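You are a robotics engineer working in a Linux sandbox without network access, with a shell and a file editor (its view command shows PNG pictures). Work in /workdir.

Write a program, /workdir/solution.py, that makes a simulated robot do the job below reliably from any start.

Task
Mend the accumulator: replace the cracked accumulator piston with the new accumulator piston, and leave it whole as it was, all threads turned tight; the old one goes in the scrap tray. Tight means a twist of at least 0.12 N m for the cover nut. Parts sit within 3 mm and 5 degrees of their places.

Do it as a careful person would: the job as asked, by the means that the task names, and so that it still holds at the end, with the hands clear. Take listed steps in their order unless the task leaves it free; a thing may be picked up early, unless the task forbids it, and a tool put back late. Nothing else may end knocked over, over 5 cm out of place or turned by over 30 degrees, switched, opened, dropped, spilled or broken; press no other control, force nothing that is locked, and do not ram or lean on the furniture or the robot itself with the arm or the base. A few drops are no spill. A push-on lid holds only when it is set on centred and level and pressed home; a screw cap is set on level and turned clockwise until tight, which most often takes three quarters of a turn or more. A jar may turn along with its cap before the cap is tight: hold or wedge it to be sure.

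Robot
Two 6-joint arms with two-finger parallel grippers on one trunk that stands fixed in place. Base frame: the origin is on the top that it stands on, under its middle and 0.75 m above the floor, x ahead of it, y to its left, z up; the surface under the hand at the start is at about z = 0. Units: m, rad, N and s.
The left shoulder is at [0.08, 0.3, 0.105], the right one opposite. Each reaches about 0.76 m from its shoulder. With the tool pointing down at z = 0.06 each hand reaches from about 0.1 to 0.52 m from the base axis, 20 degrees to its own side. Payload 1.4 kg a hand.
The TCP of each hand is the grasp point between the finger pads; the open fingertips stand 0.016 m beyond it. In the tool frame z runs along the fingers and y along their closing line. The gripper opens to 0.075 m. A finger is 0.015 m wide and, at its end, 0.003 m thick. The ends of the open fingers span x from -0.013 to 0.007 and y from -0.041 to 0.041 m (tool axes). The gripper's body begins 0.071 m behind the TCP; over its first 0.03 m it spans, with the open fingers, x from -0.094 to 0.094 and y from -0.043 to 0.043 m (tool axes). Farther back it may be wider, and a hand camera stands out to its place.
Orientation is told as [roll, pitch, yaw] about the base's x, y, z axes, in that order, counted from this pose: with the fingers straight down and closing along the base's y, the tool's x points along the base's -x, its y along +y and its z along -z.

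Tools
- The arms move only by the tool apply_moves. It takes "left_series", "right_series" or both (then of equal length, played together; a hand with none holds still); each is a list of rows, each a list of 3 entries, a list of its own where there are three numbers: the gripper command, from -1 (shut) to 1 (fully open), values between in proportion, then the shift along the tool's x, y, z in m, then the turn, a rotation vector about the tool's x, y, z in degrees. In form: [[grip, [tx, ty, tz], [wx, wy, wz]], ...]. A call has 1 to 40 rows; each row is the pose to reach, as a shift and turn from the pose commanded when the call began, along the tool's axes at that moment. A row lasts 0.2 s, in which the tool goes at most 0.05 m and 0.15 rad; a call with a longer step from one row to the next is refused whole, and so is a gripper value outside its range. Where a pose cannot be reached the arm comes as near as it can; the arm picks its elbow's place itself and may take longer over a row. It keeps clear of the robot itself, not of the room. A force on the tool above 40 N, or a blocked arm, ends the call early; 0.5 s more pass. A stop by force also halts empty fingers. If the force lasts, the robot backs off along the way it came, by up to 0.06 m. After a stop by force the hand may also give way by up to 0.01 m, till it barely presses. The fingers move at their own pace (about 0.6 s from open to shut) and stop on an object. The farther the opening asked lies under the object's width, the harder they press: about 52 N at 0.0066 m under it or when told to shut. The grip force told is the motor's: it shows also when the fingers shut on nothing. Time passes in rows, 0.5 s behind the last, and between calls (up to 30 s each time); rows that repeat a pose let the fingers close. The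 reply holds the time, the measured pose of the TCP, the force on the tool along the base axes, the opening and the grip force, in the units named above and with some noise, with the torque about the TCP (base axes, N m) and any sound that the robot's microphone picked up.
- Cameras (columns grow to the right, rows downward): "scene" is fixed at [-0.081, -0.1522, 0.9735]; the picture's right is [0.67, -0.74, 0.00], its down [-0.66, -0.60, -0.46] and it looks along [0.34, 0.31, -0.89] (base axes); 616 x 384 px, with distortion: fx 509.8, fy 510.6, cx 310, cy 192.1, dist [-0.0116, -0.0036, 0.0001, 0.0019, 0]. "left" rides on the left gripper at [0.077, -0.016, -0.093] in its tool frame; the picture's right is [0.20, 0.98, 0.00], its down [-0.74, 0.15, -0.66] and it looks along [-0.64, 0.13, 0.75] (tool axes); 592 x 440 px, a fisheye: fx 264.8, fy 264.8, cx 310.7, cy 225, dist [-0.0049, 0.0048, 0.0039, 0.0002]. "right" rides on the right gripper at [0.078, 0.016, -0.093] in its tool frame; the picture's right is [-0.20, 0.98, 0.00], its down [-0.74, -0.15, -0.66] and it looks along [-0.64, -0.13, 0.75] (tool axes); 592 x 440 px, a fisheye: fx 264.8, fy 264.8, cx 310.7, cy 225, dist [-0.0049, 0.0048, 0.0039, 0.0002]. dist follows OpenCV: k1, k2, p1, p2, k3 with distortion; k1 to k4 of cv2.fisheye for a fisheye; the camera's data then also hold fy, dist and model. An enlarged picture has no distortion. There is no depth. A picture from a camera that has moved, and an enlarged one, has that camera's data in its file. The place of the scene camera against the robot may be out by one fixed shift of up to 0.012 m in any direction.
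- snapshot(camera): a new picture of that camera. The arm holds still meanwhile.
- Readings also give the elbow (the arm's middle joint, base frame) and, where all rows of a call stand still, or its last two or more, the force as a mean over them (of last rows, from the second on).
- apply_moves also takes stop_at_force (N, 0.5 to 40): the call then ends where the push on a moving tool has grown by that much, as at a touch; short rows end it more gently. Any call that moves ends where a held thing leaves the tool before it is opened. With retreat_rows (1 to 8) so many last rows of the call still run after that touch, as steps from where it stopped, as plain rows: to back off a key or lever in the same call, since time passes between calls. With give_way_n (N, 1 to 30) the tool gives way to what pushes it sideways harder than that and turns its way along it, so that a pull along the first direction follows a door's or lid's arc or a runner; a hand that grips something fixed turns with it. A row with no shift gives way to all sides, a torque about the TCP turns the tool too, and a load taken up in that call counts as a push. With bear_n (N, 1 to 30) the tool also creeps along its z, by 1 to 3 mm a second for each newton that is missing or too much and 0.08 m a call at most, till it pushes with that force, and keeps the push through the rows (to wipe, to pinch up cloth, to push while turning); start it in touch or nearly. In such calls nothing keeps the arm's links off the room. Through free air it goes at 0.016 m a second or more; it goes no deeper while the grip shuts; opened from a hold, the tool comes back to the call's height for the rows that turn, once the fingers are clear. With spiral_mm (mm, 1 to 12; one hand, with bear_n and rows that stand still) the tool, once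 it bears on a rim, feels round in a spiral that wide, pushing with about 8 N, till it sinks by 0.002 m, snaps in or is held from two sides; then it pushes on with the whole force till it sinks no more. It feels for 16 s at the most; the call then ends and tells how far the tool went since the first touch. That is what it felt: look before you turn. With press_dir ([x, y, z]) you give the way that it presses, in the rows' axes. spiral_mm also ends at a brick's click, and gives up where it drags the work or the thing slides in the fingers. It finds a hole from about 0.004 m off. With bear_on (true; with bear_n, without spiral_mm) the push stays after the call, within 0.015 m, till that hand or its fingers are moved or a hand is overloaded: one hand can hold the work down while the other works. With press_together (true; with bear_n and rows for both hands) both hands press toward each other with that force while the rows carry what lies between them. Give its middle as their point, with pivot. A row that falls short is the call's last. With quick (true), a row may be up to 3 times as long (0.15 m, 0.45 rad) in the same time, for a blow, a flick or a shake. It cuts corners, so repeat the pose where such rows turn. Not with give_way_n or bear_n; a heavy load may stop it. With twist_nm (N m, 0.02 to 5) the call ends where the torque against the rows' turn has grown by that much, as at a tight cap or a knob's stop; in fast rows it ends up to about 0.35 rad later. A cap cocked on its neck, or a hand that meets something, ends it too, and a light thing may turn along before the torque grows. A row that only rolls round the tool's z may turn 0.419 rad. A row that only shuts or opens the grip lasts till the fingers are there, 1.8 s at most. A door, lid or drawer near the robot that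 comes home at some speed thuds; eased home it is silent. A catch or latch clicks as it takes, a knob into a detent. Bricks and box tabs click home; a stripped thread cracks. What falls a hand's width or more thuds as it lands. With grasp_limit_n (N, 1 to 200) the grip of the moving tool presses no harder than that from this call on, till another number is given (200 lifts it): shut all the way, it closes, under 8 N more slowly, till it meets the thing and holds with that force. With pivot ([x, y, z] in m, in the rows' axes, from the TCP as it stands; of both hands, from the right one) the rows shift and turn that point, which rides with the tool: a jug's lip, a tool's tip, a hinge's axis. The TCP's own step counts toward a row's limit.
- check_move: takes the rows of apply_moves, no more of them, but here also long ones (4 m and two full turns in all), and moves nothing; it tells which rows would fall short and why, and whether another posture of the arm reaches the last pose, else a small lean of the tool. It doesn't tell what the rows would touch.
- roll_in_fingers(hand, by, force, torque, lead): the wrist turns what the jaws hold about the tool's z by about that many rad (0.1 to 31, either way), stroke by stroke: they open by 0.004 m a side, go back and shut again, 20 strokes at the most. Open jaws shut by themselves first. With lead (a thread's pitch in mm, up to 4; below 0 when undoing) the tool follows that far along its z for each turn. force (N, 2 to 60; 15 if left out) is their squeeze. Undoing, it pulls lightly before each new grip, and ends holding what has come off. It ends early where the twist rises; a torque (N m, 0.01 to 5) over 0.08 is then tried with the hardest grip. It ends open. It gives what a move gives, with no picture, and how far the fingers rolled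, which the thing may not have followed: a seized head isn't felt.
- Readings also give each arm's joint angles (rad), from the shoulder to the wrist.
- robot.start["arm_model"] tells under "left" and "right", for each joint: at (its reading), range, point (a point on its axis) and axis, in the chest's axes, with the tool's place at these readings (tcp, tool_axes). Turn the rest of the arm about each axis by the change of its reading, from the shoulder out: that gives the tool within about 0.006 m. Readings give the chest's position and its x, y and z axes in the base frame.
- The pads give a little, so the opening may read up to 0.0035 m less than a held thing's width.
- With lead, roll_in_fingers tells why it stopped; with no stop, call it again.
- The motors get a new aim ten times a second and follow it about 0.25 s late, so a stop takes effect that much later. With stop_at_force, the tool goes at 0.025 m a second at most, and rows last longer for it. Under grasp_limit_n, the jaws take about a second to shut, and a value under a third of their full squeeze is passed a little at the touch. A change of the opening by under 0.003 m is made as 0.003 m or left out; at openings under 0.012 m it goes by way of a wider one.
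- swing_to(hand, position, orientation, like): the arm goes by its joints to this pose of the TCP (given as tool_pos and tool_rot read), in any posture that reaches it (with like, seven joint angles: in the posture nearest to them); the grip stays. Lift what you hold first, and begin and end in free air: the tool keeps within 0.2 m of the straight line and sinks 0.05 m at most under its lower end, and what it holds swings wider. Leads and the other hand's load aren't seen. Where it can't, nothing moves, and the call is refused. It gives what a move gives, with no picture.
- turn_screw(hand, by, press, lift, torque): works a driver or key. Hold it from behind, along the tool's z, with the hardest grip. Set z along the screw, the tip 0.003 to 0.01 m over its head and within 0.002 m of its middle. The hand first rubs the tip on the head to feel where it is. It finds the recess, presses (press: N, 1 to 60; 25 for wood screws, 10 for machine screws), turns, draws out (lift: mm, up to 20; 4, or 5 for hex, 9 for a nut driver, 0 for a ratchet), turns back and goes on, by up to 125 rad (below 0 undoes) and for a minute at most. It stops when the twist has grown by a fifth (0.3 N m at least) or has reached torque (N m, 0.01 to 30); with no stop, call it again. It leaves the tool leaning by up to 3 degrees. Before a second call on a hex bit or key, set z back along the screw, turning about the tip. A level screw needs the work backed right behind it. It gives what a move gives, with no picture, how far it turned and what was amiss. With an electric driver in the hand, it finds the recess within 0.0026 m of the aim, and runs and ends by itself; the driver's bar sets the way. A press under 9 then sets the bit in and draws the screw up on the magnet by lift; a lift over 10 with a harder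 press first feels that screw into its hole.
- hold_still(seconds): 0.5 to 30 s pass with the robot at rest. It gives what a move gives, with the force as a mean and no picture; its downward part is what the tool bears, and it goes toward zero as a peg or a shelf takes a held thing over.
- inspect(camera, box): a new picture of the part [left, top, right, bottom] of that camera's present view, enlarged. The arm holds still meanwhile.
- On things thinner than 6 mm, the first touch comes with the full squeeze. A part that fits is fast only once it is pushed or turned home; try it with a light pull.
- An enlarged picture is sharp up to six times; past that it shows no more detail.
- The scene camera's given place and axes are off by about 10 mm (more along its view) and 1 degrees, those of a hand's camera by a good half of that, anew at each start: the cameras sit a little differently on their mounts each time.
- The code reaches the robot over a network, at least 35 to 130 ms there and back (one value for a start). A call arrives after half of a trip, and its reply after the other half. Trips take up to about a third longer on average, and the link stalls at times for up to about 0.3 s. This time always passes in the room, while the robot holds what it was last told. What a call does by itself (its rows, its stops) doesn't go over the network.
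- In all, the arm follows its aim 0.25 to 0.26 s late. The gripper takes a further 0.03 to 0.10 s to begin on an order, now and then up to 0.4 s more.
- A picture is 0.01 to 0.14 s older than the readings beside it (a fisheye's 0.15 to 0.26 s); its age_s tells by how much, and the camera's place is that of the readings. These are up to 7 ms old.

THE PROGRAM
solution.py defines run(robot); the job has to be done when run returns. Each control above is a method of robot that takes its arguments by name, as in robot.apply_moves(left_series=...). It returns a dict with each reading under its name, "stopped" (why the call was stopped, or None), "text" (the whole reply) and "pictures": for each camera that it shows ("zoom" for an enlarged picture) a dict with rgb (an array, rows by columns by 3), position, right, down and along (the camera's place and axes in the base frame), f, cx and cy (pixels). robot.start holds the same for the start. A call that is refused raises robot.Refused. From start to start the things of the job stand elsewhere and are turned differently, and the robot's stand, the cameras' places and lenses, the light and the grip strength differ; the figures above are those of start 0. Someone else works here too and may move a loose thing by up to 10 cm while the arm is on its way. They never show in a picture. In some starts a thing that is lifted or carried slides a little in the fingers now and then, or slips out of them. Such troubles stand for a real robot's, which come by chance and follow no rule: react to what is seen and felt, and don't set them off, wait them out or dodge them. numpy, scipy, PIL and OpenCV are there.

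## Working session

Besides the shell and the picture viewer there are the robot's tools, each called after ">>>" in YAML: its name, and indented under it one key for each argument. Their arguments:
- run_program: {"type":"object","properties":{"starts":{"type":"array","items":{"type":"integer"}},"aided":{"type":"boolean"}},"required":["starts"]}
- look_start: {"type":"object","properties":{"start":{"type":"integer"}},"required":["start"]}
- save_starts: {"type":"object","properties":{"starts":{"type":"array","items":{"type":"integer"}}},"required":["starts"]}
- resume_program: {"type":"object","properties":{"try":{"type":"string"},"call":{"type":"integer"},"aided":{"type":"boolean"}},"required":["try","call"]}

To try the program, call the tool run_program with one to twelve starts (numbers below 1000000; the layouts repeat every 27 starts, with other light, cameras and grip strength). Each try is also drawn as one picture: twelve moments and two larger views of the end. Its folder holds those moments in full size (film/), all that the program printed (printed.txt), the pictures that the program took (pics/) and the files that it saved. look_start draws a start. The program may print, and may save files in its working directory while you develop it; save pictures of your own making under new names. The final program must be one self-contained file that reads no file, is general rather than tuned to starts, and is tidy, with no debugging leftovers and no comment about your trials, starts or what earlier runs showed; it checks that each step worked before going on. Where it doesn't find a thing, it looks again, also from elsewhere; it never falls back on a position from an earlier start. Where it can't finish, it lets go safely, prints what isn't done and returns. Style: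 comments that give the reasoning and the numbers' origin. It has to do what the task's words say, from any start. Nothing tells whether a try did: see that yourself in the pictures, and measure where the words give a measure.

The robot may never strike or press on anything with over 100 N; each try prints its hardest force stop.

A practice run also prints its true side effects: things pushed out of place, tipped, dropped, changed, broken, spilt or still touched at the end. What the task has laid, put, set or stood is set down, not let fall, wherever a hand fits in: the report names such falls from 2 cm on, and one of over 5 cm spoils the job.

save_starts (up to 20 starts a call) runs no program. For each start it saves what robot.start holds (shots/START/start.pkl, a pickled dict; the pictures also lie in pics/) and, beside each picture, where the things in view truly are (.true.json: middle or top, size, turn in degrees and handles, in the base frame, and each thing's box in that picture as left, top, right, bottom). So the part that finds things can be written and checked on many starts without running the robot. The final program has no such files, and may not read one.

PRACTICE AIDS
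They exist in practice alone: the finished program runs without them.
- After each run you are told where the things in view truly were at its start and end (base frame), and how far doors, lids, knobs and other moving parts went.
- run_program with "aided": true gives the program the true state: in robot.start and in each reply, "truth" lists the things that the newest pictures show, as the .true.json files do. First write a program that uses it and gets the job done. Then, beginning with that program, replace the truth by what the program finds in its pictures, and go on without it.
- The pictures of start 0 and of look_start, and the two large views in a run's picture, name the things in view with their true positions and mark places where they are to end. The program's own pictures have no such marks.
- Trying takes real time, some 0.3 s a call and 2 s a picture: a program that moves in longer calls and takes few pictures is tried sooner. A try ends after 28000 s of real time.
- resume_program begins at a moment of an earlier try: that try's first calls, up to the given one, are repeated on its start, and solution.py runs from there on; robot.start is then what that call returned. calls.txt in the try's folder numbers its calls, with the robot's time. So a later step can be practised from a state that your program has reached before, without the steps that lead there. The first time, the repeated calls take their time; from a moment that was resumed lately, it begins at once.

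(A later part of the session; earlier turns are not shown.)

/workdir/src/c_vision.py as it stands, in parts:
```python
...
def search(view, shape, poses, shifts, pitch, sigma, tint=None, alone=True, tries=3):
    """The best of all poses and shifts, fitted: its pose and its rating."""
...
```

```bash
cd /workdir; sed -n 1,330p src/f_job.py
```

```text
# ---------------------------------------------------------------- the job

PITCH = 0.00125         # of the studs' thread
TWIST = 0.25            # N m: twice what is asked, since the reading is good to only about 0.1 N m
WRIST = 6.2             # N m per rad that the wrist's roll lags its aim (measured against a tight nut)
LEANS = np.linspace(0, 0.6, 6)      # at 0.6 rad the gripper's body is still 1.5 cm above the fingertips
ROLLS = np.array([0, 1, -1, 2, -2, 3, -3]) * np.pi / 6


class Job(Bench):
    """The steps of the repair. One arm does them; the other helps with what is out of its reach."""

    # ---- getting about

    def go(self, *goals, **options):
        """A move through free air that has to arrive, load and all."""
        arrived = self.hand.move(*goals, **options)
        self.check_load()
        if not arrived and self.hand.reply["stopped"]:
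            self.knocks += 1            # a new look may explain one or two, but the arm must not go on ramming
            raise (Amiss if self.knocks < 3 else Stuck)("the arm met something on its way")
        if not arrived:
            raise Beyond("a place is out of reach")

    def check_load(self):
        if self.load and self.hand.width < self.load.width[0] - 0.002:
            self.load.pose, self.load = self.hand.pose @ self.held, None
            raise Amiss("it slipped from the fingers")
        if self.load and "left the tool" in (self.hand.reply["stopped"] or ""):
            raise Amiss("it came loose in the fingers")

    def height(self):
        """The TCP's height for travel."""
        if self.load and not self.load.upright:
            return TRAVEL + PAD + self.load.shape.radius
        return TRAVEL + (max(self.held[2, 3], TIP) if self.load else TIP)

    def route(self, goal):
        """Up, over and down, drawn in as far as the leaflets demand.

        Nearer than 0.2 m to its foot the arm has no room to roll the hand.
        """
        chain, z, ways = self.hand.chain, self.height(), []
        top = [np.r_[u[:2], max(z, u[2]), u[3:]] for u in map(chain.polar, (self.hand.pose, goal))]
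        for most in (np.inf, 0.28, 0.24, 0.2):
            swing = [np.r_[u[0], np.clip(u[1], 0.2, most), u[2:]] for u in top if not 0.2 <= u[1] <= most]
            ways.append([chain.cartesian(u) for u in top[:1] + swing + top[1:]] + [goal])
        return max(ways, key=lambda way: min(round(self.leeway(self.hand.poses(*way)), 3), 0.025))

    def reaches(self, goal, *further):
        """Whether the hand can travel to goal, and on from there."""
        way = self.route(goal) + list(further)
        return self.leeway(self.hand.poses(*way)) > 0 and self.hand.can(*way)

    def travel(self, goal):
        way = self.route(goal)
        if self.hand.adrift:
            self.go(way[0], pace=0.015)
            self.hand.settle()
        note("leeway", 0, flat(0, len(way) / 1000, self.leeway(self.hand.poses(*way))))  #D
        self.go(*way, exact=True)

    def reach(self, goal, tolerance):
        """After an exact move: makes up for what the readings say is missing. Height matters less."""
        for _ in range(3):
            if np.linalg.norm((goal - self.hand.pose)[:3, 3] * [1, 1, 0.6]) > tolerance:
                self.go(goal, pace=0.012, exact=True)

    def park(self, hand):
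        """Lifts an arm, draws it in to 0.2 m from its foot, and turns it away from the middle."""
        u, away = hand.chain.polar(hand.pose), 0.5 * np.sign(hand.chain.base[1])
        ways = [[hand.chain.cartesian(np.r_[b, r, max(z, u[2]), 0, 0, roll])
                 for b, r, roll in ((u[0], u[1], u[5]), (u[0], 0.2, 0), (away, 0.2, 0))] for z in (0.2, 0.3)]
        hand.move(*max(ways, key=lambda way: min(self.leeway(hand.poses(*way)), 0.01)))

    def vantage(self, p, z=0.135):
        """A pose over p, or as near as the leaflets and the arm's reach allow; the camera looks ahead."""
        chain, z = self.hand.chain, max(z, self.height())
        spans = [*np.arange(min(chain.span(p), 0.44), 0.21, -0.02), 0.21]
        poses = [chain.cartesian(np.r_[chain.bearing(p), span, z, 0, 0, 0]) for span in spans]
        return next((T for T in poses if self.leeway([T]) > 0.03), poses[-1])

    def look_at(self, p, radius):
        """Goes to where the camera sees p, and takes a picture; None if the hand cannot get there."""
        if not self.reaches(self.vantage(p)):
            return None
        self.travel(self.vantage(p))
        return self.hand.look(np.r_[p[:2], 0], radius)

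    def fan(self, first):
        """Points across the bench in front of the arm, 0.15 m apart, those near first ahead."""
        chain = self.hand.chain
        points = [chain.cartesian(np.r_[b * np.sign(chain.base[1]), r, 0, 0, 0, 0])[:3, 3]
                  for r in (0.23, 0.38) for b in np.arange(-1.3, 1.1, 0.15 / r)]
        return sorted((p for p in points if abs(p[1]) < SIDE), key=lambda p: np.linalg.norm(p[:2] - first[:2]))

    def look_round(self):
        """Swings the drawn-in arm across the bench, and yields at each halt the point that its camera faces.

        That high and that near its foot the hand passes whatever stands there.
        """
        chain = self.hand.chain
        for bearing in np.linspace(0.5, -1.3, 6) * np.sign(chain.base[1]):
            lookout = chain.cartesian(np.r_[bearing, 0.2, 0.2, 0, 0, 0])
            if self.reaches(lookout):
                self.travel(lookout)
                yield chain.cartesian(np.r_[bearing, 0.3, 0, 0, 0, 0])[:3, 3]

    def use(self, hand):
        """Puts that arm to work. At first it measures its camera's place and its joints' offsets, and looks about."""
        if hand is not self.hand:
            self.park(self.hand)
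            self.hand = hand
        if hand.ready:
            return
        if not any(hand.calibrate() for _ in self.look_round()):
            raise Beyond("the camera does not make out the fingers")
        hand.grip(self.cover.opening)
        sights = []
        for p in self.look_round():
            seen, rating = self.discover(p)
            if rating > 0.55:           # it rates 0.65 to 0.9, the leaflet's prints of it under 0.4
                sights.append((hand.q, inv(hand.pose) @ seen))
                self.anchor(sights)
        if not sights:
            raise Beyond("the accumulator is not to be seen")
        best = {thing: SEEN for thing in (self.tray, self.new) if thing.pose is None}
        for p in self.look_round():
            view = hand.look(p, 0.3)
            for thing in [thing for thing in best if best[thing] < SURE]:
                seen, rating = self.match(self.dress(view, thing), thing, flat(*p), 0.22, 0)
                if rating > best[thing]:
                    thing.pose, best[thing] = seen, rating
            self.chart(view)
        self.find_leaflets()
        hand.ready = True

    def behold(self):
        self.travel(self.vantage(self.base[:3, 3], 0.125))
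        return self.sight()

    # ---- finding things

    def survey(self):
        """Finds what there is, picks the arm for the accumulator, and plans where each part is laid down."""
        for hand in self.hands:
            self.park(hand)
        try:
            self.use(self.hands[0])
        except Beyond:
            self.use(self.hands[1])
        # The left arm has the free side of the bench, so it takes the job unless it is clearly farther.
        self.main = min(self.hands, key=lambda hand: hand.chain.span(self.base[:3, 3]) - 0.02 * (hand.side == "left"))
        self.use(self.main)
        self.behold()
        self.scout(self.nuts + [self.cover, self.spring], 0.035)

    def scout(self, things, margin, *helpers):
        """Gives parts places to be laid on; where the chart shows no room, it is drawn anew."""
        hands = [self.hand, *helpers]
        if not self.plan(things, margin, hands):
            for p in self.look_round():
                self.chart(self.hand.look(p, 0.3))
            if not self.plan(things, margin, hands):
                raise Stuck("there is no room to lay a part down")

    def find(self, thing):
        """Looks for a thing round where it last was, on the accumulator and in the tray, then all over the bench."""
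        last, looks = self.base[:3, 3], []
        if thing.pose is not None:
            last = thing.centre
            perches = [(self.base, (0.005, SEAT, DECK, STUD_TOP)), (self.tray.pose, (TRAY_FLOOR,))]
            looks = [(last, (0.02, 0.12), (0,))] + [
                (T[:3, 3], (0.06,), levels) for T, levels in perches
                if thing is not self.tray and T is not None and apart(T, thing.pose) < 0.15]
        for p, spans, levels in looks + [(p, (0.12,), (0,)) for p in self.fan(last)]:
            view = self.look_at(p, 0.12 + 0.5 * thing.shape.radius)
            if view and self.seek(view, thing, p, spans, levels):
                return
        raise Beyond(f"the {thing.name} is not to be found")

    # ---- taking things

    def approach(self, thing, leans):
        """The most natural heading and lean (the first is best) that leave the hand room at a loose part.

        The fingers lean about their closing line, so that they still lie flat against the part.
        """
        bearing, options = self.hand.chain.bearing(thing.centre), []
        for yaw, lean in product({round(thing.square(bearing + roll), 6) for roll in ROLLS}, leans):
            T = thing.grasp(yaw, lean)
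            room = self.clearance(T, self.hand.opening, thing)
            if room > 0.002 and self.hand.holds(raised(T, 0.012)):
                cost = abs(yaw - bearing) + 6 * abs(abs(lean) - leans[0]) + 200 * max(0.012 - room, 0)
                options.append((cost + 10 * thing.head_first(T), yaw, lean))
        for _, yaw, lean in sorted(options):
            if self.reaches(thing.grasp(yaw, lean)):
                say("   approach %.0f lean %.2f" % (np.degrees(yaw - bearing), lean))  #D
                return yaw, lean
        raise Beyond(f"the hand cannot get at the {thing.name}")

    def shut(self, thing):
        """Closes on a part; False, with the fingers open again, if the width is not the part's."""
        hand = self.hand
        hand.grip(thing.width[0])       # shut all the way at once, a finger would strike a fixed part with 40 N
        hand.grip(0)
        say("   shut", thing.name, hand.width, hand.reply[hand.side + "_grip_force"])  #D
        if not thing.width[0] <= hand.width <= thing.width[1]:
            hand.grip(thing.opening)
            return False
        # The pads bring its axis into the plane midway between them.
        seen, plane = inv(hand.pose) @ thing.pose, np.array([1, 0, 1])
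        squared = turn(*np.cross(seen[:3, 2], unit(seen[:3, 2] * plane))) @ seen[:3, :3]
        self.load, self.gripped = thing, frame(squared, seen[:3, 3] * plane)
        self.held = self.gripped
        return True

    def lift(self):
        """Draws the load straight up, slowly while it may still be in its guide."""
        start, thing = self.hand.pose, self.load
        self.hand.move(raised(start, 0.03), pace=0.006, swing=0.1)
        self.check_load()
        # The arm may sag by 1 cm under its new load; a part that is held back lets the readings rise by 4 mm.
        if self.hand.pose[2, 3] < start[2, 3] + 0.01:
            self.hand.move(start, pace=0.006, swing=0.1)
            self.let_go()
            raise Amiss("it does not come away")
        thing.fitted = False

    def take_out(self, thing, lean):
        """Takes a part from its seat in the accumulator."""
        hand, thing.pose = self.hand, self.base @ thing.seat
        hand.grip(thing.opening)
        grasps = (thing.grasp(hand.chain.bearing(thing.centre) + roll, lean) for roll in ROLLS)
        goal = next((T for T in grasps if self.reaches(T)), None)
        if goal is None:
            raise Beyond(f"the hand cannot get at the {thing.name}")
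        self.travel(raised(goal, 0.03))
        self.reach(raised(goal, 0.03), 0.003)
        if self.at_seat(self.sight(), thing):
            self.reach(raised(goal, 0.003), 0.001)
            self.sight()
            self.reach(goal, 0.0008)
            if self.shut(thing):
                return self.lift()
        raise Amiss("it was not met in its seat")

    def take(self, thing, leans):
        """Comes down on a loose part and lifts it. It may be moved meanwhile, so each look must agree with the last."""
        self.hand.grip(thing.opening + 0.008)
        yaw, lean = self.approach(thing, leans)
        self.travel(raised(thing.grasp(yaw, lean), 0.035))
        for rise, allowed in ((0.035, 0.015), (0.008, 0.005)):
            self.reach(raised(thing.grasp(yaw, lean), rise), 0.002)
            if not self.spot(thing, allowed):
                return False
            yaw = thing.square(yaw)
        self.reach(thing.grasp(yaw, lean), 0.0008)
        if self.shut(thing):
            self.lift()
        return self.load is thing

    def turn_up(self, thing):
        """Turns a fallen part by 1.2 rad, from where it tips onto its foot, or from its head onto its side.

        The fingers take it leaning one way and let go leaning the other. The wrist does that only
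        across the arm, and the gripper needs room; else the part is first carried to where it can.
        """
        self.scout([thing], 0.1)
        place = self.places.pop(thing)[:3, 3]
        if self.take(thing, (LEANS[-1], -LEANS[-1], 0)):
            grip = self.hand.pose
            lean = np.arcsin(grip[:3, 2] @ turn(0, 0, heading(grip))[:, 0]) * (1 if thing.head_first(grip) else -1)
            goals = [stance(place, self.hand.chain.bearing(place) + roll, lean) @ flat(0, 0, -PAD) for roll in ROLLS]
            goals = [raised(T, max(-put(T @ self.held, thing.shape.points)[:, 2].min(), 0.0075)) for T in goals[::-1]]
            goals = (T for T in goals if self.hand.holds(T, 0.1) and self.clearance(T, thing.opening) > 0.005)
            goal = next((T for T in goals if self.reaches(T)), None)
            if goal is None:
                raise Stuck(f"there is no room to stand the {thing.name} up")
            self.travel(raised(goal, 0.03))
            self.lower(goal)

    def pick_up(self, thing, least):
        """Takes a part from wherever it lies, upright and with the fingers leaning by least or more."""
        for _ in range(9):
            self.find(thing)
            if not thing.upright:
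                self.turn_up(thing)
            elif self.take(thing, LEANS[LEANS >= least]):
                return
        raise Stuck(f"the {thing.name} cannot be picked up")

    # ---- putting things down

    def carrying(self, place, yaw):
        """The pose in which the hand faces yaw and has its load upright at a place."""
        level = flat(*place[:3, 3]) @ inv(self.held)
        return flat(*place[:3, 3], yaw - heading(level)) @ inv(self.held)

    def hold_over(self, place, yaws=None):
        """A pose that holds the load at a place, with room for the hand; yaws are its headings, the best first."""
        if yaws is None:
            yaws = self.hand.chain.bearing(place[:3, 3]) + ROLLS
        poses = [self.carrying(place, yaw) for yaw in yaws]
        costs = [0.25 * k + 200 * max(0.012 - self.clearance(T, self.load.opening, self.tray), 0)
                 + 2 * (not self.hand.holds(T)) for k, T in enumerate(poses)]
        for k in np.argsort(costs):
            if self.hand.holds(poses[k], 0.15) and self.reaches(poses[k]):
                return poses[k]
        raise Beyond(f"there is no way to bring the {self.load.name} to its place")

    def press(self, goal, beyond=0.005):
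        """Lowers the load to just beyond goal, and tells how far above that aim it came to rest.

        The arm gives about 2 N per mm, so this is a light touch that needs no force reading.
        """
        aim = raised(goal, -beyond)
        self.hand.move(aim, pace=0.004, swing=0.1)
        self.check_load()
        return self.hand.pose[2, 3] - aim[2, 3]

    def let_go(self):
        """Eases the push, opens, and rises clear of the part."""
        hand, thing = self.hand, self.load
        hand.move(hand.pose)
        thing.pose, self.load, opening = hand.pose @ self.held, None, thing.opening
        hand.grip(opening)
        self.go(raised(hand.pose, 0.03), pace=0.01)
```

```bash
cd /workdir; sed -n 330,620p src/f_job.py
```

```text
        self.go(raised(hand.pose, 0.03), pace=0.01)

    def lower(self, goal, most=0.025):
        """Feels for the surface that the load meets at that pose or up to most below it, and lets go there."""
        self.reach(raised(goal, 0.014), 0.0015)
        for depth in np.arange(-0.001, most, 0.005):
            short = self.press(goal, depth)
            say("   set down", depth, "short %.1f" % (short * 1000), self.hand.reply[self.hand.side + "_contact_force"])  #D
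            if short > 0.003:
                break
        self.let_go()

    def set_down(self, place):
        """Stands the load on the table or in the tray; True if it is then seen there."""
        goal, thing = self.hold_over(place), self.load
        self.travel(raised(goal, 0.03))
        self.measure(self.hand.look(put(self.hand.pose @ self.held, thing.shape.middle), thing.shape.radius + 0.03))
        self.lower(self.carrying(place, heading(goal)))
        thing.level = place[2, 3]
        thing.pose = flat(*thing.pose[:2, 3], thing.level, yaw_of(thing.pose))
        return self.spot(thing, 0.015)

    def lay(self, thing, *helpers):
        """Lays a part on its planned place, if that is still free, or on one that the helpers reach too."""
        for _ in range(4):
            if helpers or thing not in self.places:
                self.scout([thing], 0.035, *helpers)
            place = self.places.pop(thing)
            view = self.look_at(place[:3, 3], 0.13)
            if view:
                self.chart(view)
            margin = self.margins(thing, {})[np.linalg.norm(self.cells - place[:3, 3], axis=2).argmin()]
            say("   place margin %.3f" % margin)  #D
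            if margin > -0.003:         # the chart is good to about one cell, and its edges are blurred outward
                if not self.set_down(place):
                    self.find(thing)
                return
        raise Stuck(f"there is no room for the {thing.name}")

    def scrap(self, thing):
        """Stands a part in the middle of the tray."""
        for _ in range(4):
            self.find(self.tray)
            self.travel(raised(self.hold_over(raised(self.tray.pose, TRAY_FLOOR)), 0.06))
            if self.spot(self.tray, 0.015):
                break
        else:
            raise Stuck("the scrap tray does not stay put")
        seen = self.set_down(flat(*self.tray.pose[:2, 3], TRAY_FLOOR)) and self.spot(self.tray, 0.015)
        if not seen or apart(thing.pose, self.tray.pose) > 0.025:
            raise Amiss("it is not seen in the tray")

    def insert(self, thing, mouth, yaws=None):
        """Brings the load over its seat by sight, and lowers it past the mouth (a height) till it sits.

        Depth along the line of sight is the least sure, so after a miss it tries to both sides of that first.
        """
        hand, seat = self.hand, self.base @ thing.seat
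        rest = FREE if thing in self.nuts else seat[2, 3]

        def thirds():
            """The headings at which the cover's holes meet the studs, first the one that puts it back as it was."""
            return [heading(seat @ flat(0, 0, 0, k * THIRD) @ inv(self.held)) for k in range(3)]

        def goal(z, shift=(0, 0)):
            facing = min(thirds(), key=lambda a: abs(wrap(a - yaw))) if thing is self.cover else yaw
            return self.carrying(flat(*seat[:2, 3], z, yaw) @ flat(*shift), facing)

        yaw = heading(self.hold_over(flat(*seat[:2, 3], mouth + 0.005), thirds() if thing is self.cover else yaws))
        self.travel(goal(TRAVEL))
        self.sight()
        for shift in np.array([(0, 0), (0, 0), (1, 0), (-1, 0), (0, 1), (0, -1), (2, 0), (-2, 0)]) * 0.0012:
            for _ in range(3):
                self.reach(goal(mouth + 0.004, shift), 0.0005)
                self.sight()
                off = (hand.pose - goal(mouth + 0.004, shift))[:3, 3]
                say("   off", (off * 1000).round(1))  #D
                if np.linalg.norm(off[:2]) < 0.0006:
                    break
            self.press(goal(mouth, shift))
            foot = (hand.pose @ self.held)[2, 3]
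            say("   entered to %.1f" % ((mouth - foot) * 1000), hand.reply[hand.side + "_contact_force"])  #D
            if foot < mouth - 0.0025:
                self.press(goal(rest), 0.003)
                self.sight()
                foot = (hand.pose @ self.held)[2, 3]
                say("   above its seat %.1f" % ((foot - rest) * 1000), hand.reply[hand.side + "_contact_force"])  #D
                if foot < rest + 0.0025:
                    return
            hand.move(raised(hand.pose, mouth + 0.008 - foot), pace=0.006, swing=0.1)
        raise Amiss("it does not go into its place")

    def fit_part(self, thing, mouth):
        self.insert(thing, mouth)
        self.let_go()
        thing.pose = self.base @ thing.seat
        thing.fitted = self.at_seat(self.sight(), thing)
        if not thing.fitted:
            raise Amiss("it does not sit in its place")

    # ---- the nuts

    def window(self, nut, flats):
        """The two ends (yaws) of the longest stroke that the arm has at a stud, best with the pads on flats."""
        p = put(self.base, nut.seat[:3, 3]) + (0, 0, nut.grip)
        bearing = self.hand.chain.bearing(p)
        # The wrist rolls 2.06 rad either way. Strokes are whole sixths of a turn, which keeps the flats in line.
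        strokes = [(low, span) for span in (np.pi, THIRD, np.pi / 3) for low in np.arange(-1.9, 1.9 - span, 0.1)]
        for low, span in sorted(strokes, key=lambda s: 4 * abs(wrap(bearing + s[0] - flats, np.pi / 3))
                                + 0.5 * abs(s[0] + s[1] / 2) - 3 * s[1]):
            if self.reaches(stance(p, bearing + low), stance(p, bearing + low + span)):
                say("   window", np.degrees([low, span, wrap(bearing + low - flats, np.pi / 3)]).round())  #D
                return bearing + low, bearing + low + span
        raise Stuck("the hand has no room to turn a nut")

    def come_down_on(self, nut, yaw):
        """From just over a nut: sees how high it stands, and shuts on it. Gives the place of that grip."""
        hand, stud = self.hand, put(self.base, nut.seat[:3, 3])
        for _ in range(3):
            if self.at_seat(self.sight(), nut):
                p = np.r_[stud[:2], nut.pose[2, 3] + nut.grip]
                self.reach(stance(p + (0, 0, 0.013), yaw), 0.002)
                for p in (p, p + (0, 0, 0.002)):
                    self.load = None
                    hand.grip(nut.opening)
                    hand.move(stance(p, yaw), pace=0.008)
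                    say("   down", ((hand.pose[:3, 3] - p) * 1000).round(1))  #D
                    # The pads may snap off the flange, which reads over 17 mm: that grip is taken anew, higher.
                    if hand.pose[2, 3] > p[2] + 0.003 or not self.shut(nut) or hand.width < 0.0168:
                        break
                if self.load:
                    return p
            self.go(stance(stud + (0, 0, nut.grip + 0.025), yaw), pace=0.01, exact=True)
        raise Amiss("it was not met on its stud")

    def roll_back(self, nut, p, start, end):
        """Opens, and goes back for the next stroke high enough for the fingers to pass the cover's boss."""
        self.load = None
        self.hand.grip(nut.opening)
        if self.hand.adrift:
            self.travel(stance(p + (0, 0, 0.013), start))
        else:
            self.go(stance(p + (0, 0, 0.013), end), stance(p + (0, 0, 0.013), start), swing=0.33, exact=True)

    def unscrew(self, nut):
        """Undoes a nut stroke by stroke, and ends holding it above its stud."""
        hand = self.hand
        hand.grip(nut.opening)
        low, high = self.window(nut, yaw_of(nut.pose))
        self.travel(stance(nut.pose[:3, 3] + (0, 0, nut.grip + 0.025), low))
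        rise = PITCH * (high - low) / (2 * np.pi)
        for _ in range(int(1.5 * (FREE - DECK) / rise)):
            p = self.come_down_on(nut, low)
            hand.move(stance(p + (0, 0, rise), high), swing=0.3)
            if nut.pose[2, 3] + rise > FREE - 0.002:
                # A pull of 8 mm is some 15 N: a nut still on the thread lets the readings rise by 1 mm.
                start = hand.pose
                hand.move(raised(start, 0.008))
                say("   pull %.1f" % ((hand.pose - start)[2, 3] * 1000))  #D
                if hand.pose[2, 3] > start[2, 3] + 0.003:
                    return self.lift()
                hand.move(start)
            self.roll_back(nut, p, low, high)
        raise Stuck("a nut does not come off")

    def tight(self):
        """After a stop on torque: whether the nut stands a steady twist well over the 0.12 N m asked."""
        hand = self.hand
        for _ in range(4):
            # The wrist's own friction makes up as much as 0.12 N m of the reading.
            twist = hand.reply[hand.side + "_moment"][2]
            say("   twist", twist)  #D
            if twist > 0.32:
                hand.twist(-twist / WRIST)
                return True
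            hand.twist(np.clip((0.4 - twist) / WRIST, 0.02, 0.09))
        return False

    def screw_on(self, nut):
        """Sets the nut in the fingers on its stud and turns it down tight."""
        hand = self.hand
        low, high = self.window(nut, hand.chain.bearing(put(self.base, nut.seat[:3, 3])) + np.pi / 2)
        self.insert(nut, STUD_TOP, [high])
        nut.fitted, nut.pose = True, hand.pose @ self.held
        drop = PITCH * (high - low) / (2 * np.pi)
        p = np.r_[put(self.base, nut.seat[:3, 3])[:2], hand.pose[2, 3] - 0.001]
        for _ in range(int(1.6 * (FREE - DECK) / drop)):
            # A fast stroke would run 0.35 rad past the stop, so the last ones are slow.
            close = nut.pose[2, 3] - drop < DECK + 0.0013
            ended = not hand.move(stance(p - (0, 0, drop), low), swing=0.13 if close else 0.3, twist_nm=TWIST)
            # A nut that has jammed stands a twist too, so it must also be seen on the cover (good to 2 mm).
            tight = ended and nut.pose[2, 3] - drop < DECK + 0.002 and self.tight()
            self.roll_back(nut, p, high, low)
            if tight and self.at_seat(self.sight(), nut) and nut.pose[2, 3] < DECK + 0.002:
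                return
            p = self.come_down_on(nut, high)
        self.roll_back(nut, p, high, high)
        raise Amiss("it does not turn tight")

    # ---- the whole

    def fetch(self, thing):
        """Takes a part from wherever it is; the cracked piston with as much lean as the arm needs at the tray."""
        least = 0
        if thing is self.old and self.tray.pose is not None:
            p = self.tray.centre + (0, 0, thing.grip + 0.012)
            least = next((a for a in LEANS if self.hand.holds(stance(p, self.hand.chain.bearing(p), a))), 0)
        if not thing.fitted:
            self.pick_up(thing, least)
        elif thing in self.nuts:
            self.unscrew(thing)
        else:
            self.take_out(thing, least)

    def recover(self, thing):
        """After a part has got away: notes whether it has stayed in its seat, or fallen back into it."""
        self.hand.grip(thing.opening)
        thing.fitted = False
        if self.hand is self.main and thing.pose is not None and apart(thing.pose, self.base @ thing.seat) < 0.03:
            thing.fitted = self.at_seat(self.behold(), thing)

    def shift(self, thing, put_away):
        """Takes a part and puts it away. It begins anew if the part gets lost, and with the other arm if it must."""
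        hand = self.main
        for _ in range(7):
            try:
                if self.load:
                    stage("relay " + thing.name, self)  #D
                    self.lay(thing, *[hand] * (hand is not self.hand))
                self.use(hand)
                stage("take " + thing.name, self)  #D
                self.fetch(thing)
                stage("put " + thing.name, self)  #D
                # Fitting takes the main arm and an upright grip, for a nut an exact one. Else it is gripped anew.
                lean = np.arccos(min(1, -self.held[2, 2]))
                if thing is self.old or (hand is self.main and lean < (0.08 if thing in self.nuts else 0.3)):
                    return put_away(thing)
                hand = self.main
            except Beyond as what:
                print(f"For the {self.hand.side} arm, {what}.")
                hand = next(other for other in self.hands if other is not self.hand)
            except Amiss as what:
                print(f"Beginning anew with the {thing.name}: {what}.")
                stage("lost " + thing.name, self)  #D
                if not self.load:
                    self.recover(thing)
        raise Stuck(f"the {thing.name} did not get there in seven goes")

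    def steps(self):
        """The job's steps, each with its name."""
        def step_for(name, thing, put_away):
            return name, lambda: self.shift(thing, put_away)

        return [("finding the accumulator", self.survey),
                *(step_for(f"undoing cover nut {k}", nut, self.lay) for k, nut in enumerate(self.nuts, 1)),
                step_for("taking off the cover", self.cover, self.lay),
                step_for("taking out the spring", self.spring, self.lay),
                step_for("scrapping the cracked piston", self.old, self.scrap),
                step_for("fitting the new piston", self.new, lambda part: self.fit_part(part, SEAT)),
                step_for("fitting the spring", self.spring, lambda part: self.fit_part(part, PISTON_Z + 0.044)),
                step_for("fitting the cover", self.cover, lambda part: self.fit_part(part, STUD_TOP)),
                *(step_for(f"tightening cover nut {k}", nut, self.screw_on) for k, nut in enumerate(self.nuts, 1))]

    def wind_up(self):
        """Sets down what is still in the fingers, at the worst on whatever is below, and draws the arm back."""
        for put_away in (self.lay, lambda _: self.lower(self.hand.pose, TRAVEL + 0.03)):
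            if self.load and not self.load.fitted:
                with suppress(Exception):
                    put_away(self.load)
        with suppress(Exception):
            if self.load:
                self.let_go()
            self.park(self.hand)


def run(robot):
    job = Job(robot)
    steps = job.steps()
    for k, (name, action) in enumerate(steps):
        try:
            action()
        except Exception as trouble:        # whatever it is, the hand still has to let go safely
            say(traceback.format_exc())  #D
            print(f"Stopped while {name}: {trouble}. Not done:", "; ".join(name for name, _ in steps[k:]))
            break
    else:
        print("The accumulator is mended and the cracked piston is in the scrap tray.")
    job.wind_up()
    stage("end", job)  #D
```

```bash
cd /workdir; cat src/e_bench.py
```

```text
# ---------------------------------------------------------------- the things, and where they are

TRAVEL = 0.098          # what moves about stays this high: 16 mm over the accumulator's top
TIP, PAD = 0.016, 0.012     # the fingertips, and the middle of a grip, lie this far beyond the TCP
SIDE = 0.45             # the wall is 0.56 m or more to the side, and the gripper reaches 0.1 m from its TCP
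CELL = 0.005
# How far a fit may move a thing from its guess: shifts (m), tilts and turn (rad).
STANDING = (0.005, 0.005, 0.003, 0.015, 0.015, 0.15)
LYING = (0.003, 0.003, 0.003, 0.1, 0.1, 0.1)
TILTED = (0.005, 0.005, 0.005, 0.1, 0.1, 0.15)
ASKEW = (0.01, 0.01, 0.01, 0.06, 0.06, 0.06)
SIGHTED = (0.005, 0.005, 0.005, 0.02, 0.02, 0.02)
GRIPPED = (0.0012, 0.0012, 0.003, 0.03, 0.03, 0.08)
SEATED = (0.0006, 0.0006, 0.002, 0.01, 0.01, 0.15)
# Things rate 0.55 to 0.95. Look-alikes rate under 0.3 on the table, and up to 0.65 among the
# accumulator's many edges; an overturned nut rates up to 0.72 as an upright one.
SEEN, PERCHED, SURE = 0.45, 0.7, 0.8


def lies_on_side(T):
    return abs(T[2, 2]) < 0.7


class Thing:
    """A loose thing. It looks the same after a turn by period (0 if it is round).

    grip is the TCP's height over its foot when it is taken, opening the fingers' gap before that,
    and width the range that they read when shut on it. seat is its place in the accumulator's
    frame, and falls are the poses in which it can lie other than upright.
    """

    def __init__(self, name, shape, tint, period, grip=0.0, opening=0.0, width=(0, 0), seat=None, falls=()):
        self.name, self.shape, self.tint, self.period = name, shape, tint, period
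        self.grip, self.jaws, self.seat, self.falls = grip, (opening, width), seat, falls
        self.pitch = max(0.0015, 0.08 * shape.radius)       # of a search for it
        self.pose, self.fitted = None, seat is not None     # pose: where it was last seen
        self.level = 0.0                                    # the height of what it lies on

    @property
    def centre(self):
        return put(self.pose, self.shape.middle)

    @property
    def upright(self):
        return self.pose[2, 2] > 0.7

    @property
    def by_disc(self):
        """Whether it is a fallen piston: that lies over its stem, and is taken across its disc of 55 mm."""
        return self.shape is PISTON and self.pose is not None and not self.upright

    @property
    def opening(self):
        return 0.062 if self.by_disc else self.jaws[0]

    @property
    def width(self):
        return (0.051, 0.057) if self.by_disc else self.jaws[1]

    def turns(self, T):
        """T and its turns on the spot, so close that the outline moves by little more than a search's pitch."""
        period, spot = 2 * np.pi if lies_on_side(T) else self.period, frame(p=put(T, self.shape.middle))
        n = int(np.ceil(period * self.shape.radius / (1.5 * self.pitch)))
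        return [spot @ flat(0, 0, 0, wrap(k * period / n, period)) @ inv(spot) @ T for k in range(n)] or [T]

    def square(self, yaw):
        """The heading nearest to yaw at which the pads lie flat against it."""
        if lies_on_side(self.pose):
            return yaw + wrap(azimuth(self.pose[:3, 2]) - yaw, np.pi)
        if self.shape is NUT:
            return yaw + wrap(azimuth(self.pose[:3, 0]) - yaw, self.period)
        return yaw

    def head_first(self, T):
        """Whether it lies with its top where the fingers at T point, so that they would turn it head down."""
        return self.shape is not SPRING and lies_on_side(self.pose) and T[:3, 2] @ self.pose[:3, 2] > 0.4

    def grasp(self, yaw, lean):
        """The hand's pose on it. On a fallen part the fingertips end just above the table, or the tray's rim."""
        if self.upright or self.by_disc:
            p = put(self.pose, (0, 0, 0.004 if self.by_disc else self.grip - PAD))
        else:
            p = np.r_[self.centre[:2], put(self.pose, self.shape.points)[:, 2].min() + 0.0075]
        return stance(p, yaw, lean) @ flat(0, 0, -PAD)


class Bench:
    """What is known of the work place, and the looks that keep it true.

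    The accumulator is bolted down, so its pose (base) fixes the frame of all other poses.
    """

    def __init__(self, robot):
        self.hands = [Hand(robot, "left"), Hand(robot, "right")]
        self.main = self.hand = self.hands[0]       # the arm for the accumulator, and the one now at work
        self.base, self.leaflets, self.knocks = None, [], 0
        # The grips leave the fingertips 3 to 4 mm above whatever lies round each fitted part. The
        # widths are the parts' own, less up to 3.5 mm for the pads; a nut may be held by its flange.
        self.nuts = [Thing("cover nut", NUT, brass, np.pi / 3, 0.0205, 0.028, (0.0128, 0.0195), flat(*c, DECK),
                           [NUT.tipped(np.pi), NUT.tipped(1.75, np.pi / 6)]) for c in circle(STUD_R, 3)]
        self.cover = Thing("cover", COVER, grey, THIRD, 0.027, 0.056, (0.034, 0.040), flat(0, 0, SEAT))
        self.spring = Thing("spring", SPRING, brass, 0, 0.028, 0.044, (0.020, 0.026), flat(0, 0, SPRING_Z),
                            [SPRING.tipped(np.pi / 2)])
        self.old, self.new = (Thing(name, PISTON, tint, 0, 0.043, 0.040, (0.0128, 0.0175), flat(0, 0, PISTON_Z),
                                    [PISTON.tipped(2.25), PISTON.tipped(np.pi / 2)])
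                              for name, tint in (("cracked piston", brown), ("new piston", white)))
        self.new.fitted = False
        self.tray = Thing("scrap tray", TRAY, scarlet, np.pi)
        self.things = self.nuts + [self.cover, self.spring, self.old, self.new, self.tray]
        # The thing in the fingers, and its pose in the tool's frame: when it was gripped, and now.
        self.load, self.gripped, self.held = None, None, None
        # The table in cells of 5 mm, those seen to be bare or behind paper, and where parts are to be laid.
        self.cells = (lattice((0.3, 0.6, 0), CELL) + (0.3, 0, 0)).reshape(121, 241, 3)
        self.bare, self.paper = np.zeros((2, 121, 241), np.uint8)
        self.places = {}

    @property
    def body(self):
        return CLOSED_BODY if self.cover.fitted else OPEN_BODY

    def solids(self, *but):
        """Shape and pose of all that stands about, save the things named."""
        solids = [(t.shape, t.pose) for t in self.things if t not in (self.load, *but)]
        solids += [(OPEN_BODY, self.base)] * (OPEN_BODY not in but) + [(LEAFLET, T) for T in self.leaflets]
        return [(shape, T) for shape, T in solids if T is not None]

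    def clearance(self, T, opening, *but):
        """How near the hand at T comes to what stands about."""
        points = put(T, hand_points(opening))
        return min(shape.distance(put(inv(at), points)).min() for shape, at in self.solids(*but))

    def leeway(self, poses):
        """How near hand and load come to a leaflet, the only thing that they cannot pass over."""
        points = hand_points(FULL)
        if self.load:
            points = np.r_[points, put(self.held, self.load.shape.points)]
        return min((LEAFLET.distance(put(inv(at) @ T, points)).min() for at in self.leaflets for T in poses), default=1)

    def dress(self, view, *but):
        """Tells a hand camera's view where it is and what stands in its way."""
        pose = self.hand.pose
        view.pose, view.blockers = pose @ self.hand.mount, self.solids(*but) + [(make_fingers(self.hand.width), pose)]
        if self.load and self.load not in but:
            view.blockers.append((self.load.shape, pose @ self.held))
        return view

    # ---- the accumulator

    def discover(self, p):
        """The pose at which a hand that is still degrees off sees the accumulator near p, and its rating."""
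        hand, but = self.hand, (OPEN_BODY, self.cover, *self.nuts)
        yaws = np.arange(60) * np.pi / 30 if self.base is None else yaw_of(self.base) + np.array([-0.1, 0, 0.1])
        shifts = np.concatenate([lattice((0.16, 0.16, 0), 0.005) + (0, 0, z) for z in (-0.02, 0, 0.02)])
        seen, _ = search(self.dress(hand.look(p, 0.3), *but), self.body, [flat(*p, yaw) for yaw in yaws],
                         shifts, 0.005, ASKEW, tries=4)
        note("discover", _, seen)  #D
        view = self.dress(hand.look(put(seen, (0, 0, 0.04)), 0.1), *but)
        thirds = [seen @ flat(0, 0, 0, k * THIRD) for k in range(3)]
        if self.base is None:
            seen = thirds[rate(view, PLATE, thirds, lattice([0.004] * 3, 0.002), 0.003).max(1).argmax()]
        return search(view, self.body, [seen], lattice([0.009] * 3, 0.003), 0.003, ASKEW)

    def anchor(self, sights):
        """Takes the least offsets of the joints (some 0.03 rad) that make the sights agree and stand level.

        Each sight is the joints' readings and the accumulator's pose in the tool's frame. Those of
        the first arm also fix where the accumulator is taken to be.
        """
        hand, first = self.hand, not any(hand.ready for hand in self.hands)
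        seen = hand.pose @ sights[-1][1]
        base = flat(*seen[:2, 3], 0, yaw_of(seen)) if first else self.base

        def moved(x):
            return base @ flat(x[6], x[7], 0, x[8]) if first else base

        def misfit(x):
            misses = [gap(inv(moved(x)) @ hand.chain.tool(q + x[:6]) @ T) for q, T in sights]
            return np.r_[(misses / np.repeat([0.001, 0.005], 3)).ravel(), x[:6] / 0.03, x[6:]]

        x = least_squares(misfit, np.zeros(9), x_scale=0.01, loss="soft_l1").x      # one poor sight must not rule
        hand.offset, self.base = x[:6], moved(x)
        for thing in self.things:
            if thing.fitted and first:
                thing.pose = self.base @ thing.seat
        say("   offsets", x[:6].round(3), mm(self.base), "misfit", misfit(x)[:-9].round(1))  #D

    def sight(self):
        """Looks at the accumulator, and corrects by it where the hand is and how it holds its load."""
        for _ in range(2):
            view = self.hand.look(put(self.base, (0, 0, 0.05)), 0.075)
            self.dress(view, OPEN_BODY, *[self.cover] * self.cover.fitted)
            for span, pitch, tries, enough in ((0.005, 0.0025, 1, 0.55), (0.027, 0.003, 3, 0.45)):
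                shifts = lattice([span] * 3, pitch)
                seen, rating = search(view, self.body, [self.base], shifts, pitch, SIGHTED, tries=tries)
                note("sight", rating, inv(self.base) @ seen)  #D
                # Hand and load hide up to half of it, so only the rest is judged.
                if HIDDEN + (rating - HIDDEN) / max(view.share(self.body, seen), 0.35) > enough:
                    self.hand.correct(self.base @ inv(seen))
                    if self.load:
                        self.measure(view)
                    return view
        raise Amiss("the accumulator cannot be made out")

    # ---- the parts

    def measure(self, view):
        """Finds the load in the fingers anew: it may have been pushed in a little, or slid out to their tips."""
        pose, load = self.hand.pose, self.load
        within = 2 * load.shape.middle[2] - (load.grip - TIP)
        shifts = np.outer(np.arange(-0.006, within + 0.004, 0.001), (0, 0, -1))
        self.dress(view, load)
        seen, rating = search(view, load.shape, [pose @ self.gripped], shifts, 0.0015, GRIPPED, tries=2)
        note("held " + load.name, rating, inv(pose) @ seen @ frame(DOWN))  #D
        if rating > 0.35 and view.share(load.shape, seen) > 0.4:
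            self.held = inv(pose) @ seen

    def at_seat(self, view, thing):
        """Whether the picture shows a part in its seat, or a nut on its stud; notes its pose if so."""
        rise = (FREE - DECK) * (thing in self.nuts)
        guess = self.base @ raised(thing.seat, rise / 2)
        tint, shape = brass if thing.tint is brass else None, {PISTON: STEM, COVER: BOSS}.get(thing.shape, thing.shape)
        seen, rating = search(self.dress(view, thing), shape, thing.turns(guess) if tint else [guess],
                              lattice((0, 0, rise / 2 + 0.001), 0.001), 0.001, SEATED, tint, False, 2)
        note("seat " + thing.name, rating, inv(self.base @ thing.seat) @ seen)  #D
        off = gap(inv(guess) @ seen)
        least = 0.3 if tint else SEEN       # without the brass its place rates 0.1; between the fingers it rates 0.4
        if rating < least or np.linalg.norm(off[:2]) > 0.003 or abs(off[2]) > rise / 2 + 0.0025:
            return False
        thing.pose = seen
        return True

    def match(self, view, thing, guess, span, level):
        """The pose and rating of a thing that lies as in guess, but turned and moved by up to span.

        What has fallen onto the accumulator may lie 0.4 rad from level, which takes several fits to follow.
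        """
        sigma = LYING if lies_on_side(guess) else TILTED if level > TRAY_FLOOR else STANDING
        seen, rating = search(view, thing.shape, thing.turns(guess), lattice((span, span, 0), thing.pitch),
                              thing.pitch, sigma, thing.tint, level == 0)
        for _ in range(4 * (sigma is TILTED and rating > 0.35)):
            seen, rating = search(view, thing.shape, [seen], lattice((0.006, 0.006, 0.003), thing.pitch),
                                  thing.pitch, sigma, thing.tint, False, 2)
        note("spot %s %.0f" % (thing.name, span * 1000), rating, seen)  #D
        twins = [T for shape, T in self.solids(thing) if shape is thing.shape]
        return seen, rating * all(apart(T, seen) > thing.shape.radius for T in twins)

    def spot(self, thing, span):
        """Takes a close look at a thing: whether it is within span of where it last was. Notes its pose."""
        before, view = thing.centre, self.hand.look(thing.centre, thing.shape.radius + 0.035)
        seen, rating = self.match(self.dress(view, thing), thing, thing.pose, span, thing.level)
        if rating > SEEN:
            thing.pose = seen
        return rating > SEEN and np.linalg.norm((thing.centre - before)[:2]) < span

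    def seek(self, view, thing, around, spans, levels):
        """Whether the picture shows a thing near a point, lying in any way on one of those levels. Notes its pose.

        The outlines of a part's ways to lie are much alike. It has seldom fallen, so upright gets a small lead.
        """
        best = least = PERCHED if max(levels) > TRAY_FLOOR else SEEN
        yaw = 0 if thing.pose is None else yaw_of(thing.pose)
        self.dress(view, thing)
        for rest, span, level in product((np.eye(4), *thing.falls), spans, levels):
            if best < SURE:
                seen, rating = self.match(view, thing, flat(*around[:2], level, yaw) @ rest, span, level)
                if rating > best:
                    thing.pose, thing.level = seen, level
                    best = rating + 0.05 * (thing.upright and level <= TRAY_FLOOR)
        return best > least

    # ---- the table

    def chart(self, view):
        """Notes the cells that a picture shows as bare table (its own grey, without edges), and as paper."""
        eye, colours = view.pose[:3, 3], view.colours()
        near = np.linalg.norm(self.cells - eye, axis=2) < 2.2 * eye[2]      # flatter rays are too coarse
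        near[near] = self.dress(view).shows(self.cells[near], 0.004)
        edges = cv2.blur(np.sqrt((view.gx ** 2 + view.gy ** 2).mean(2)), (7, 7))
        uv = view.pixel(self.cells[near])[None]
        self.bare[near] = (sample(bare(*colours), uv) > 0.5)[0] & (sample(edges, uv) < 0.035)[0]
        self.paper[near] = sample(colours[0], uv)[0] > 1.8

    def find_leaflets(self):
        """A leaflet's foot is a straight line of 0.42 m, with bare table before it and paper behind.

        A wall's foot passes for one too, which does no harm.
        """
        grid, paper = lattice((0.5, 0.8, 0), CELL).reshape(201, -1, 3), self.paper.copy()

        def index(points):
            return (points - self.cells[0, 0])[..., 1::-1] / CELL + 1

        def best(T):
            def at(mask, depth):
                return sample(np.pad(mask, 1).astype(np.float32), index(put(T, grid + (depth, 0, 0))))

            edge = (at(paper, 0.005) - at(paper, -0.005)) * at(self.bare, -0.025)
            length = cv2.blur(edge - at(self.bare, 0.005) - at(self.bare, 0.04), (85, 1)) * 85 * CELL
            return length.max(), T @ frame(p=grid.reshape(-1, 3)[length.argmax()])

        self.leaflets = []
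        for _ in range(4):
            length, T = max((best(flat(0.3, 0, 0, yaw)) for yaw in np.arange(-1.1, 1.1, 0.02)), key=lambda b: b[0])
            say("leaflet %.2f" % length, mm(T))  #D
            if length < 0.12:       # no other pale thing is as long
                return
            self.leaflets.append(T)
            face = index(put(T, np.c_[box(-0.03, 0.3, -0.24, 0.24), np.zeros(4)])) - 1
            cv2.fillConvexPoly(paper, face.astype(np.int32), 0)

    def margins(self, thing, places):
        """For each cell, the room that would be left round a part laid there and round the fingers."""
        cells, grid = self.cells.reshape(-1, 3), cv2.medianBlur(self.bare, 3)       # single cells are only stains
        free = cv2.distanceTransform(np.pad(grid, 1), cv2.DIST_L2, 5)[1:-1, 1:-1].ravel() * CELL
        # The open fingers take 28 mm, and the hand widens upward, so beside tall things it takes more.
        free = free - max(thing.shape.radius, 0.028)
        for shape, T in self.solids(thing) + [(t.shape, T) for t, T in places.items()]:
            if shape in (TRAY, LEAFLET):
                gaps = shape.distance(put(inv(T), cells))
            else:
                gaps = np.linalg.norm(cells[:, :2] - T[:2, 3], axis=1) - shape.radius
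            free = np.minimum(free, gaps - max(thing.shape.radius, 0.043 if shape in (OPEN_BODY, LEAFLET) else 0.028))
        return free

    def plan(self, things, wanted, hands):
        """Gives parts places that these hands reach, with up to the margin wanted; returns the least margin.

        A place lies near the accumulator, and if it can where the fingers still get at the part,
        straight down, after someone has moved it by 10 cm. The margin is also kept from the end of
        the arm's reach. The largest part chooses first.
        """
        cells = self.cells.reshape(-1, 3)
        x, y, _ = cells.T
        spans = np.array([np.linalg.norm(cells[:, :2] - hand.chain.base, axis=1) for hand in hands])
        usable = ((spans > 0.18) & (spans < 0.465 - wanted)).all(0) & (x > 0.13) & (np.abs(y) < SIDE)
        awkward = np.maximum(np.abs(spans - 0.29) - 0.05, 0).max(0) + np.maximum(0.2 - x, 0)
        cost = np.linalg.norm(cells - self.base[:3, 3], axis=1) + 8 * awkward
        for most in np.arange(wanted, 0.001, -0.006):
            places, least = {t: T for t, T in self.places.items() if t not in things}, most
            for thing in sorted(things, key=lambda t: -t.shape.radius):
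                margins = np.where(usable, self.margins(thing, places), -1).clip(max=most)
                best = (cost - 40 * margins).argmin()       # 1 mm of margin is worth a detour of 4 cm
                places[thing], least = frame(p=cells[best]), min(least, margins[best])
            if least > 0.4 * most:
                self.places = places
                say("plan %.3f" % least, [(T[:2, 3] * 1000).round().tolist() for T in places.values()])  #D
                return least
        return 0
```

```bash
cd /workdir; ls runs | tail -40; sed -n 1,40p src/b_shapes.py; python3 - <<'E'
import glob,re,collections,numpy as np
d=collections.defaultdict(list)
for f in sorted(glob.glob('runs/0[45]*/trace.txt')):
    st=None
    for l in open(f):
        m=re.search(r'put (cover nut|cover|spring|new piston)',l)
        if m: st=m.group(1)
        m=re.search(r'above its seat (-?[\d.]+)',l)
        if m: d[st].append(float(m.group(1)))
for k,v in d.items():
    v=np.array(v); print(k,len(v),np.percentile(v,[0,1,5,25,50,75,95,99,100]).round(1)); print(np.sort(v)[-12:])
E
```

```text
051_start118
052_start115
052_start119
052_start120
052_start121
052_start122
052_start123
052_start124
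052_start125
052_start126
052_start127
052_start128
052_start129
053_start124
054_start38
055_start130
055_start131
055_start132
055_start134
055_start135
055_start136
055_start137
055_start138
055_start139
055_start140
055_start141
056_start200
056_start201
056_start202
056_start203
056_start204
056_start205
056_start206
056_start207
056_start208
056_start209
056_start210
056_start211
057_start202
057_start207


# ---------------------------------------------------------------- outline models


class Shape:
    """The edges that a thing shows in a picture, and the convex solids that hide edges."""

    def __init__(self, slack=0.0001):
        self.points, self.tangents = np.zeros((0, 3)), np.zeros((0, 3))
        self.solids, self.rods, self.slack = [], [], slack      # slack: how far its size may be off

    def _mark(self, points, tangents):
        self.points, self.tangents = np.r_[self.points, points], np.r_[self.tangents, tangents]
        return self

    def line(self, a, b, n):
        a, b = np.array(a, float), np.array(b, float)
        return self._mark(a + (b - a) * ((np.arange(n) + 0.5) / n)[:, None], np.tile(unit(b - a), (n, 1)))

    def loop(self, corners, z, pitch):
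        for a, b in zip(corners, np.roll(corners, 1, 0)):
            self.line(np.r_[a, z], np.r_[b, z], max(2, int(np.linalg.norm(b - a) / pitch)))
        return self

    def arc(self, r, z, n, at=(0, 0), span=(0, 2 * np.pi)):
        a = span[0] + (np.arange(n) + 0.5) / n * (span[1] - span[0])
        return self._mark(np.c_[r * np.cos(a) + at[0], r * np.sin(a) + at[1], np.full(n, z)],
                          np.c_[-np.sin(a), np.cos(a), np.zeros(n)])

    def prism(self, corners, z0, z1):
        side = unit(np.roll(corners, -1, 0) - corners)
        normal = np.c_[side[:, 1], -side[:, 0], np.zeros(len(side))]
        walls = np.c_[normal, (normal[:, :2] * corners).sum(1)]
        self.solids.append(np.r_[walls, [[0, 0, 1, z1], [0, 0, -1, -z0]]])
        return self

    def hull(self, points):
        self.solids.append(np.unique(ConvexHull(points).equations.round(7), axis=0) * [1, 1, 1, -1])
        return self
new piston 62 [-1.1 -1.1 -1.  -0.8 -0.6 -0.5 -0.3 -0.3 -0.2]
[-0.5 -0.4 -0.4 -0.4 -0.4 -0.4 -0.4 -0.4 -0.3 -0.3 -0.3 -0.2]
spring 73 [-3.7 -3.1 -2.4 -0.9  0.7  1.7  4.   4.4  4.9]
[2.1 2.4 2.4 2.7 2.9 3.  3.9 4.  4.1 4.1 4.2 4.9]
cover 64 [-0.2 -0.2 -0.2  0.   0.1  0.1  0.3  0.3  0.3]
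[0.2 0.2 0.2 0.2 0.2 0.3 0.3 0.3 0.3 0.3 0.3 0.3]
cover nut 178 [-4.2 -3.6 -3.1 -2.1 -1.6 -1.  -0.3  0.3  0.8]
[-0.3 -0.3 -0.3 -0.2 -0.2 -0.1 -0.1  0.1  0.1  0.2  0.7  0.8]
None 10 [-0.9 -0.9 -0.8 -0.7 -0.1  5.1  6.5  6.6  6.6]
[-0.9 -0.7 -0.7 -0.7 -0.5  0.2  1.6  6.3  6.3  6.6]
```

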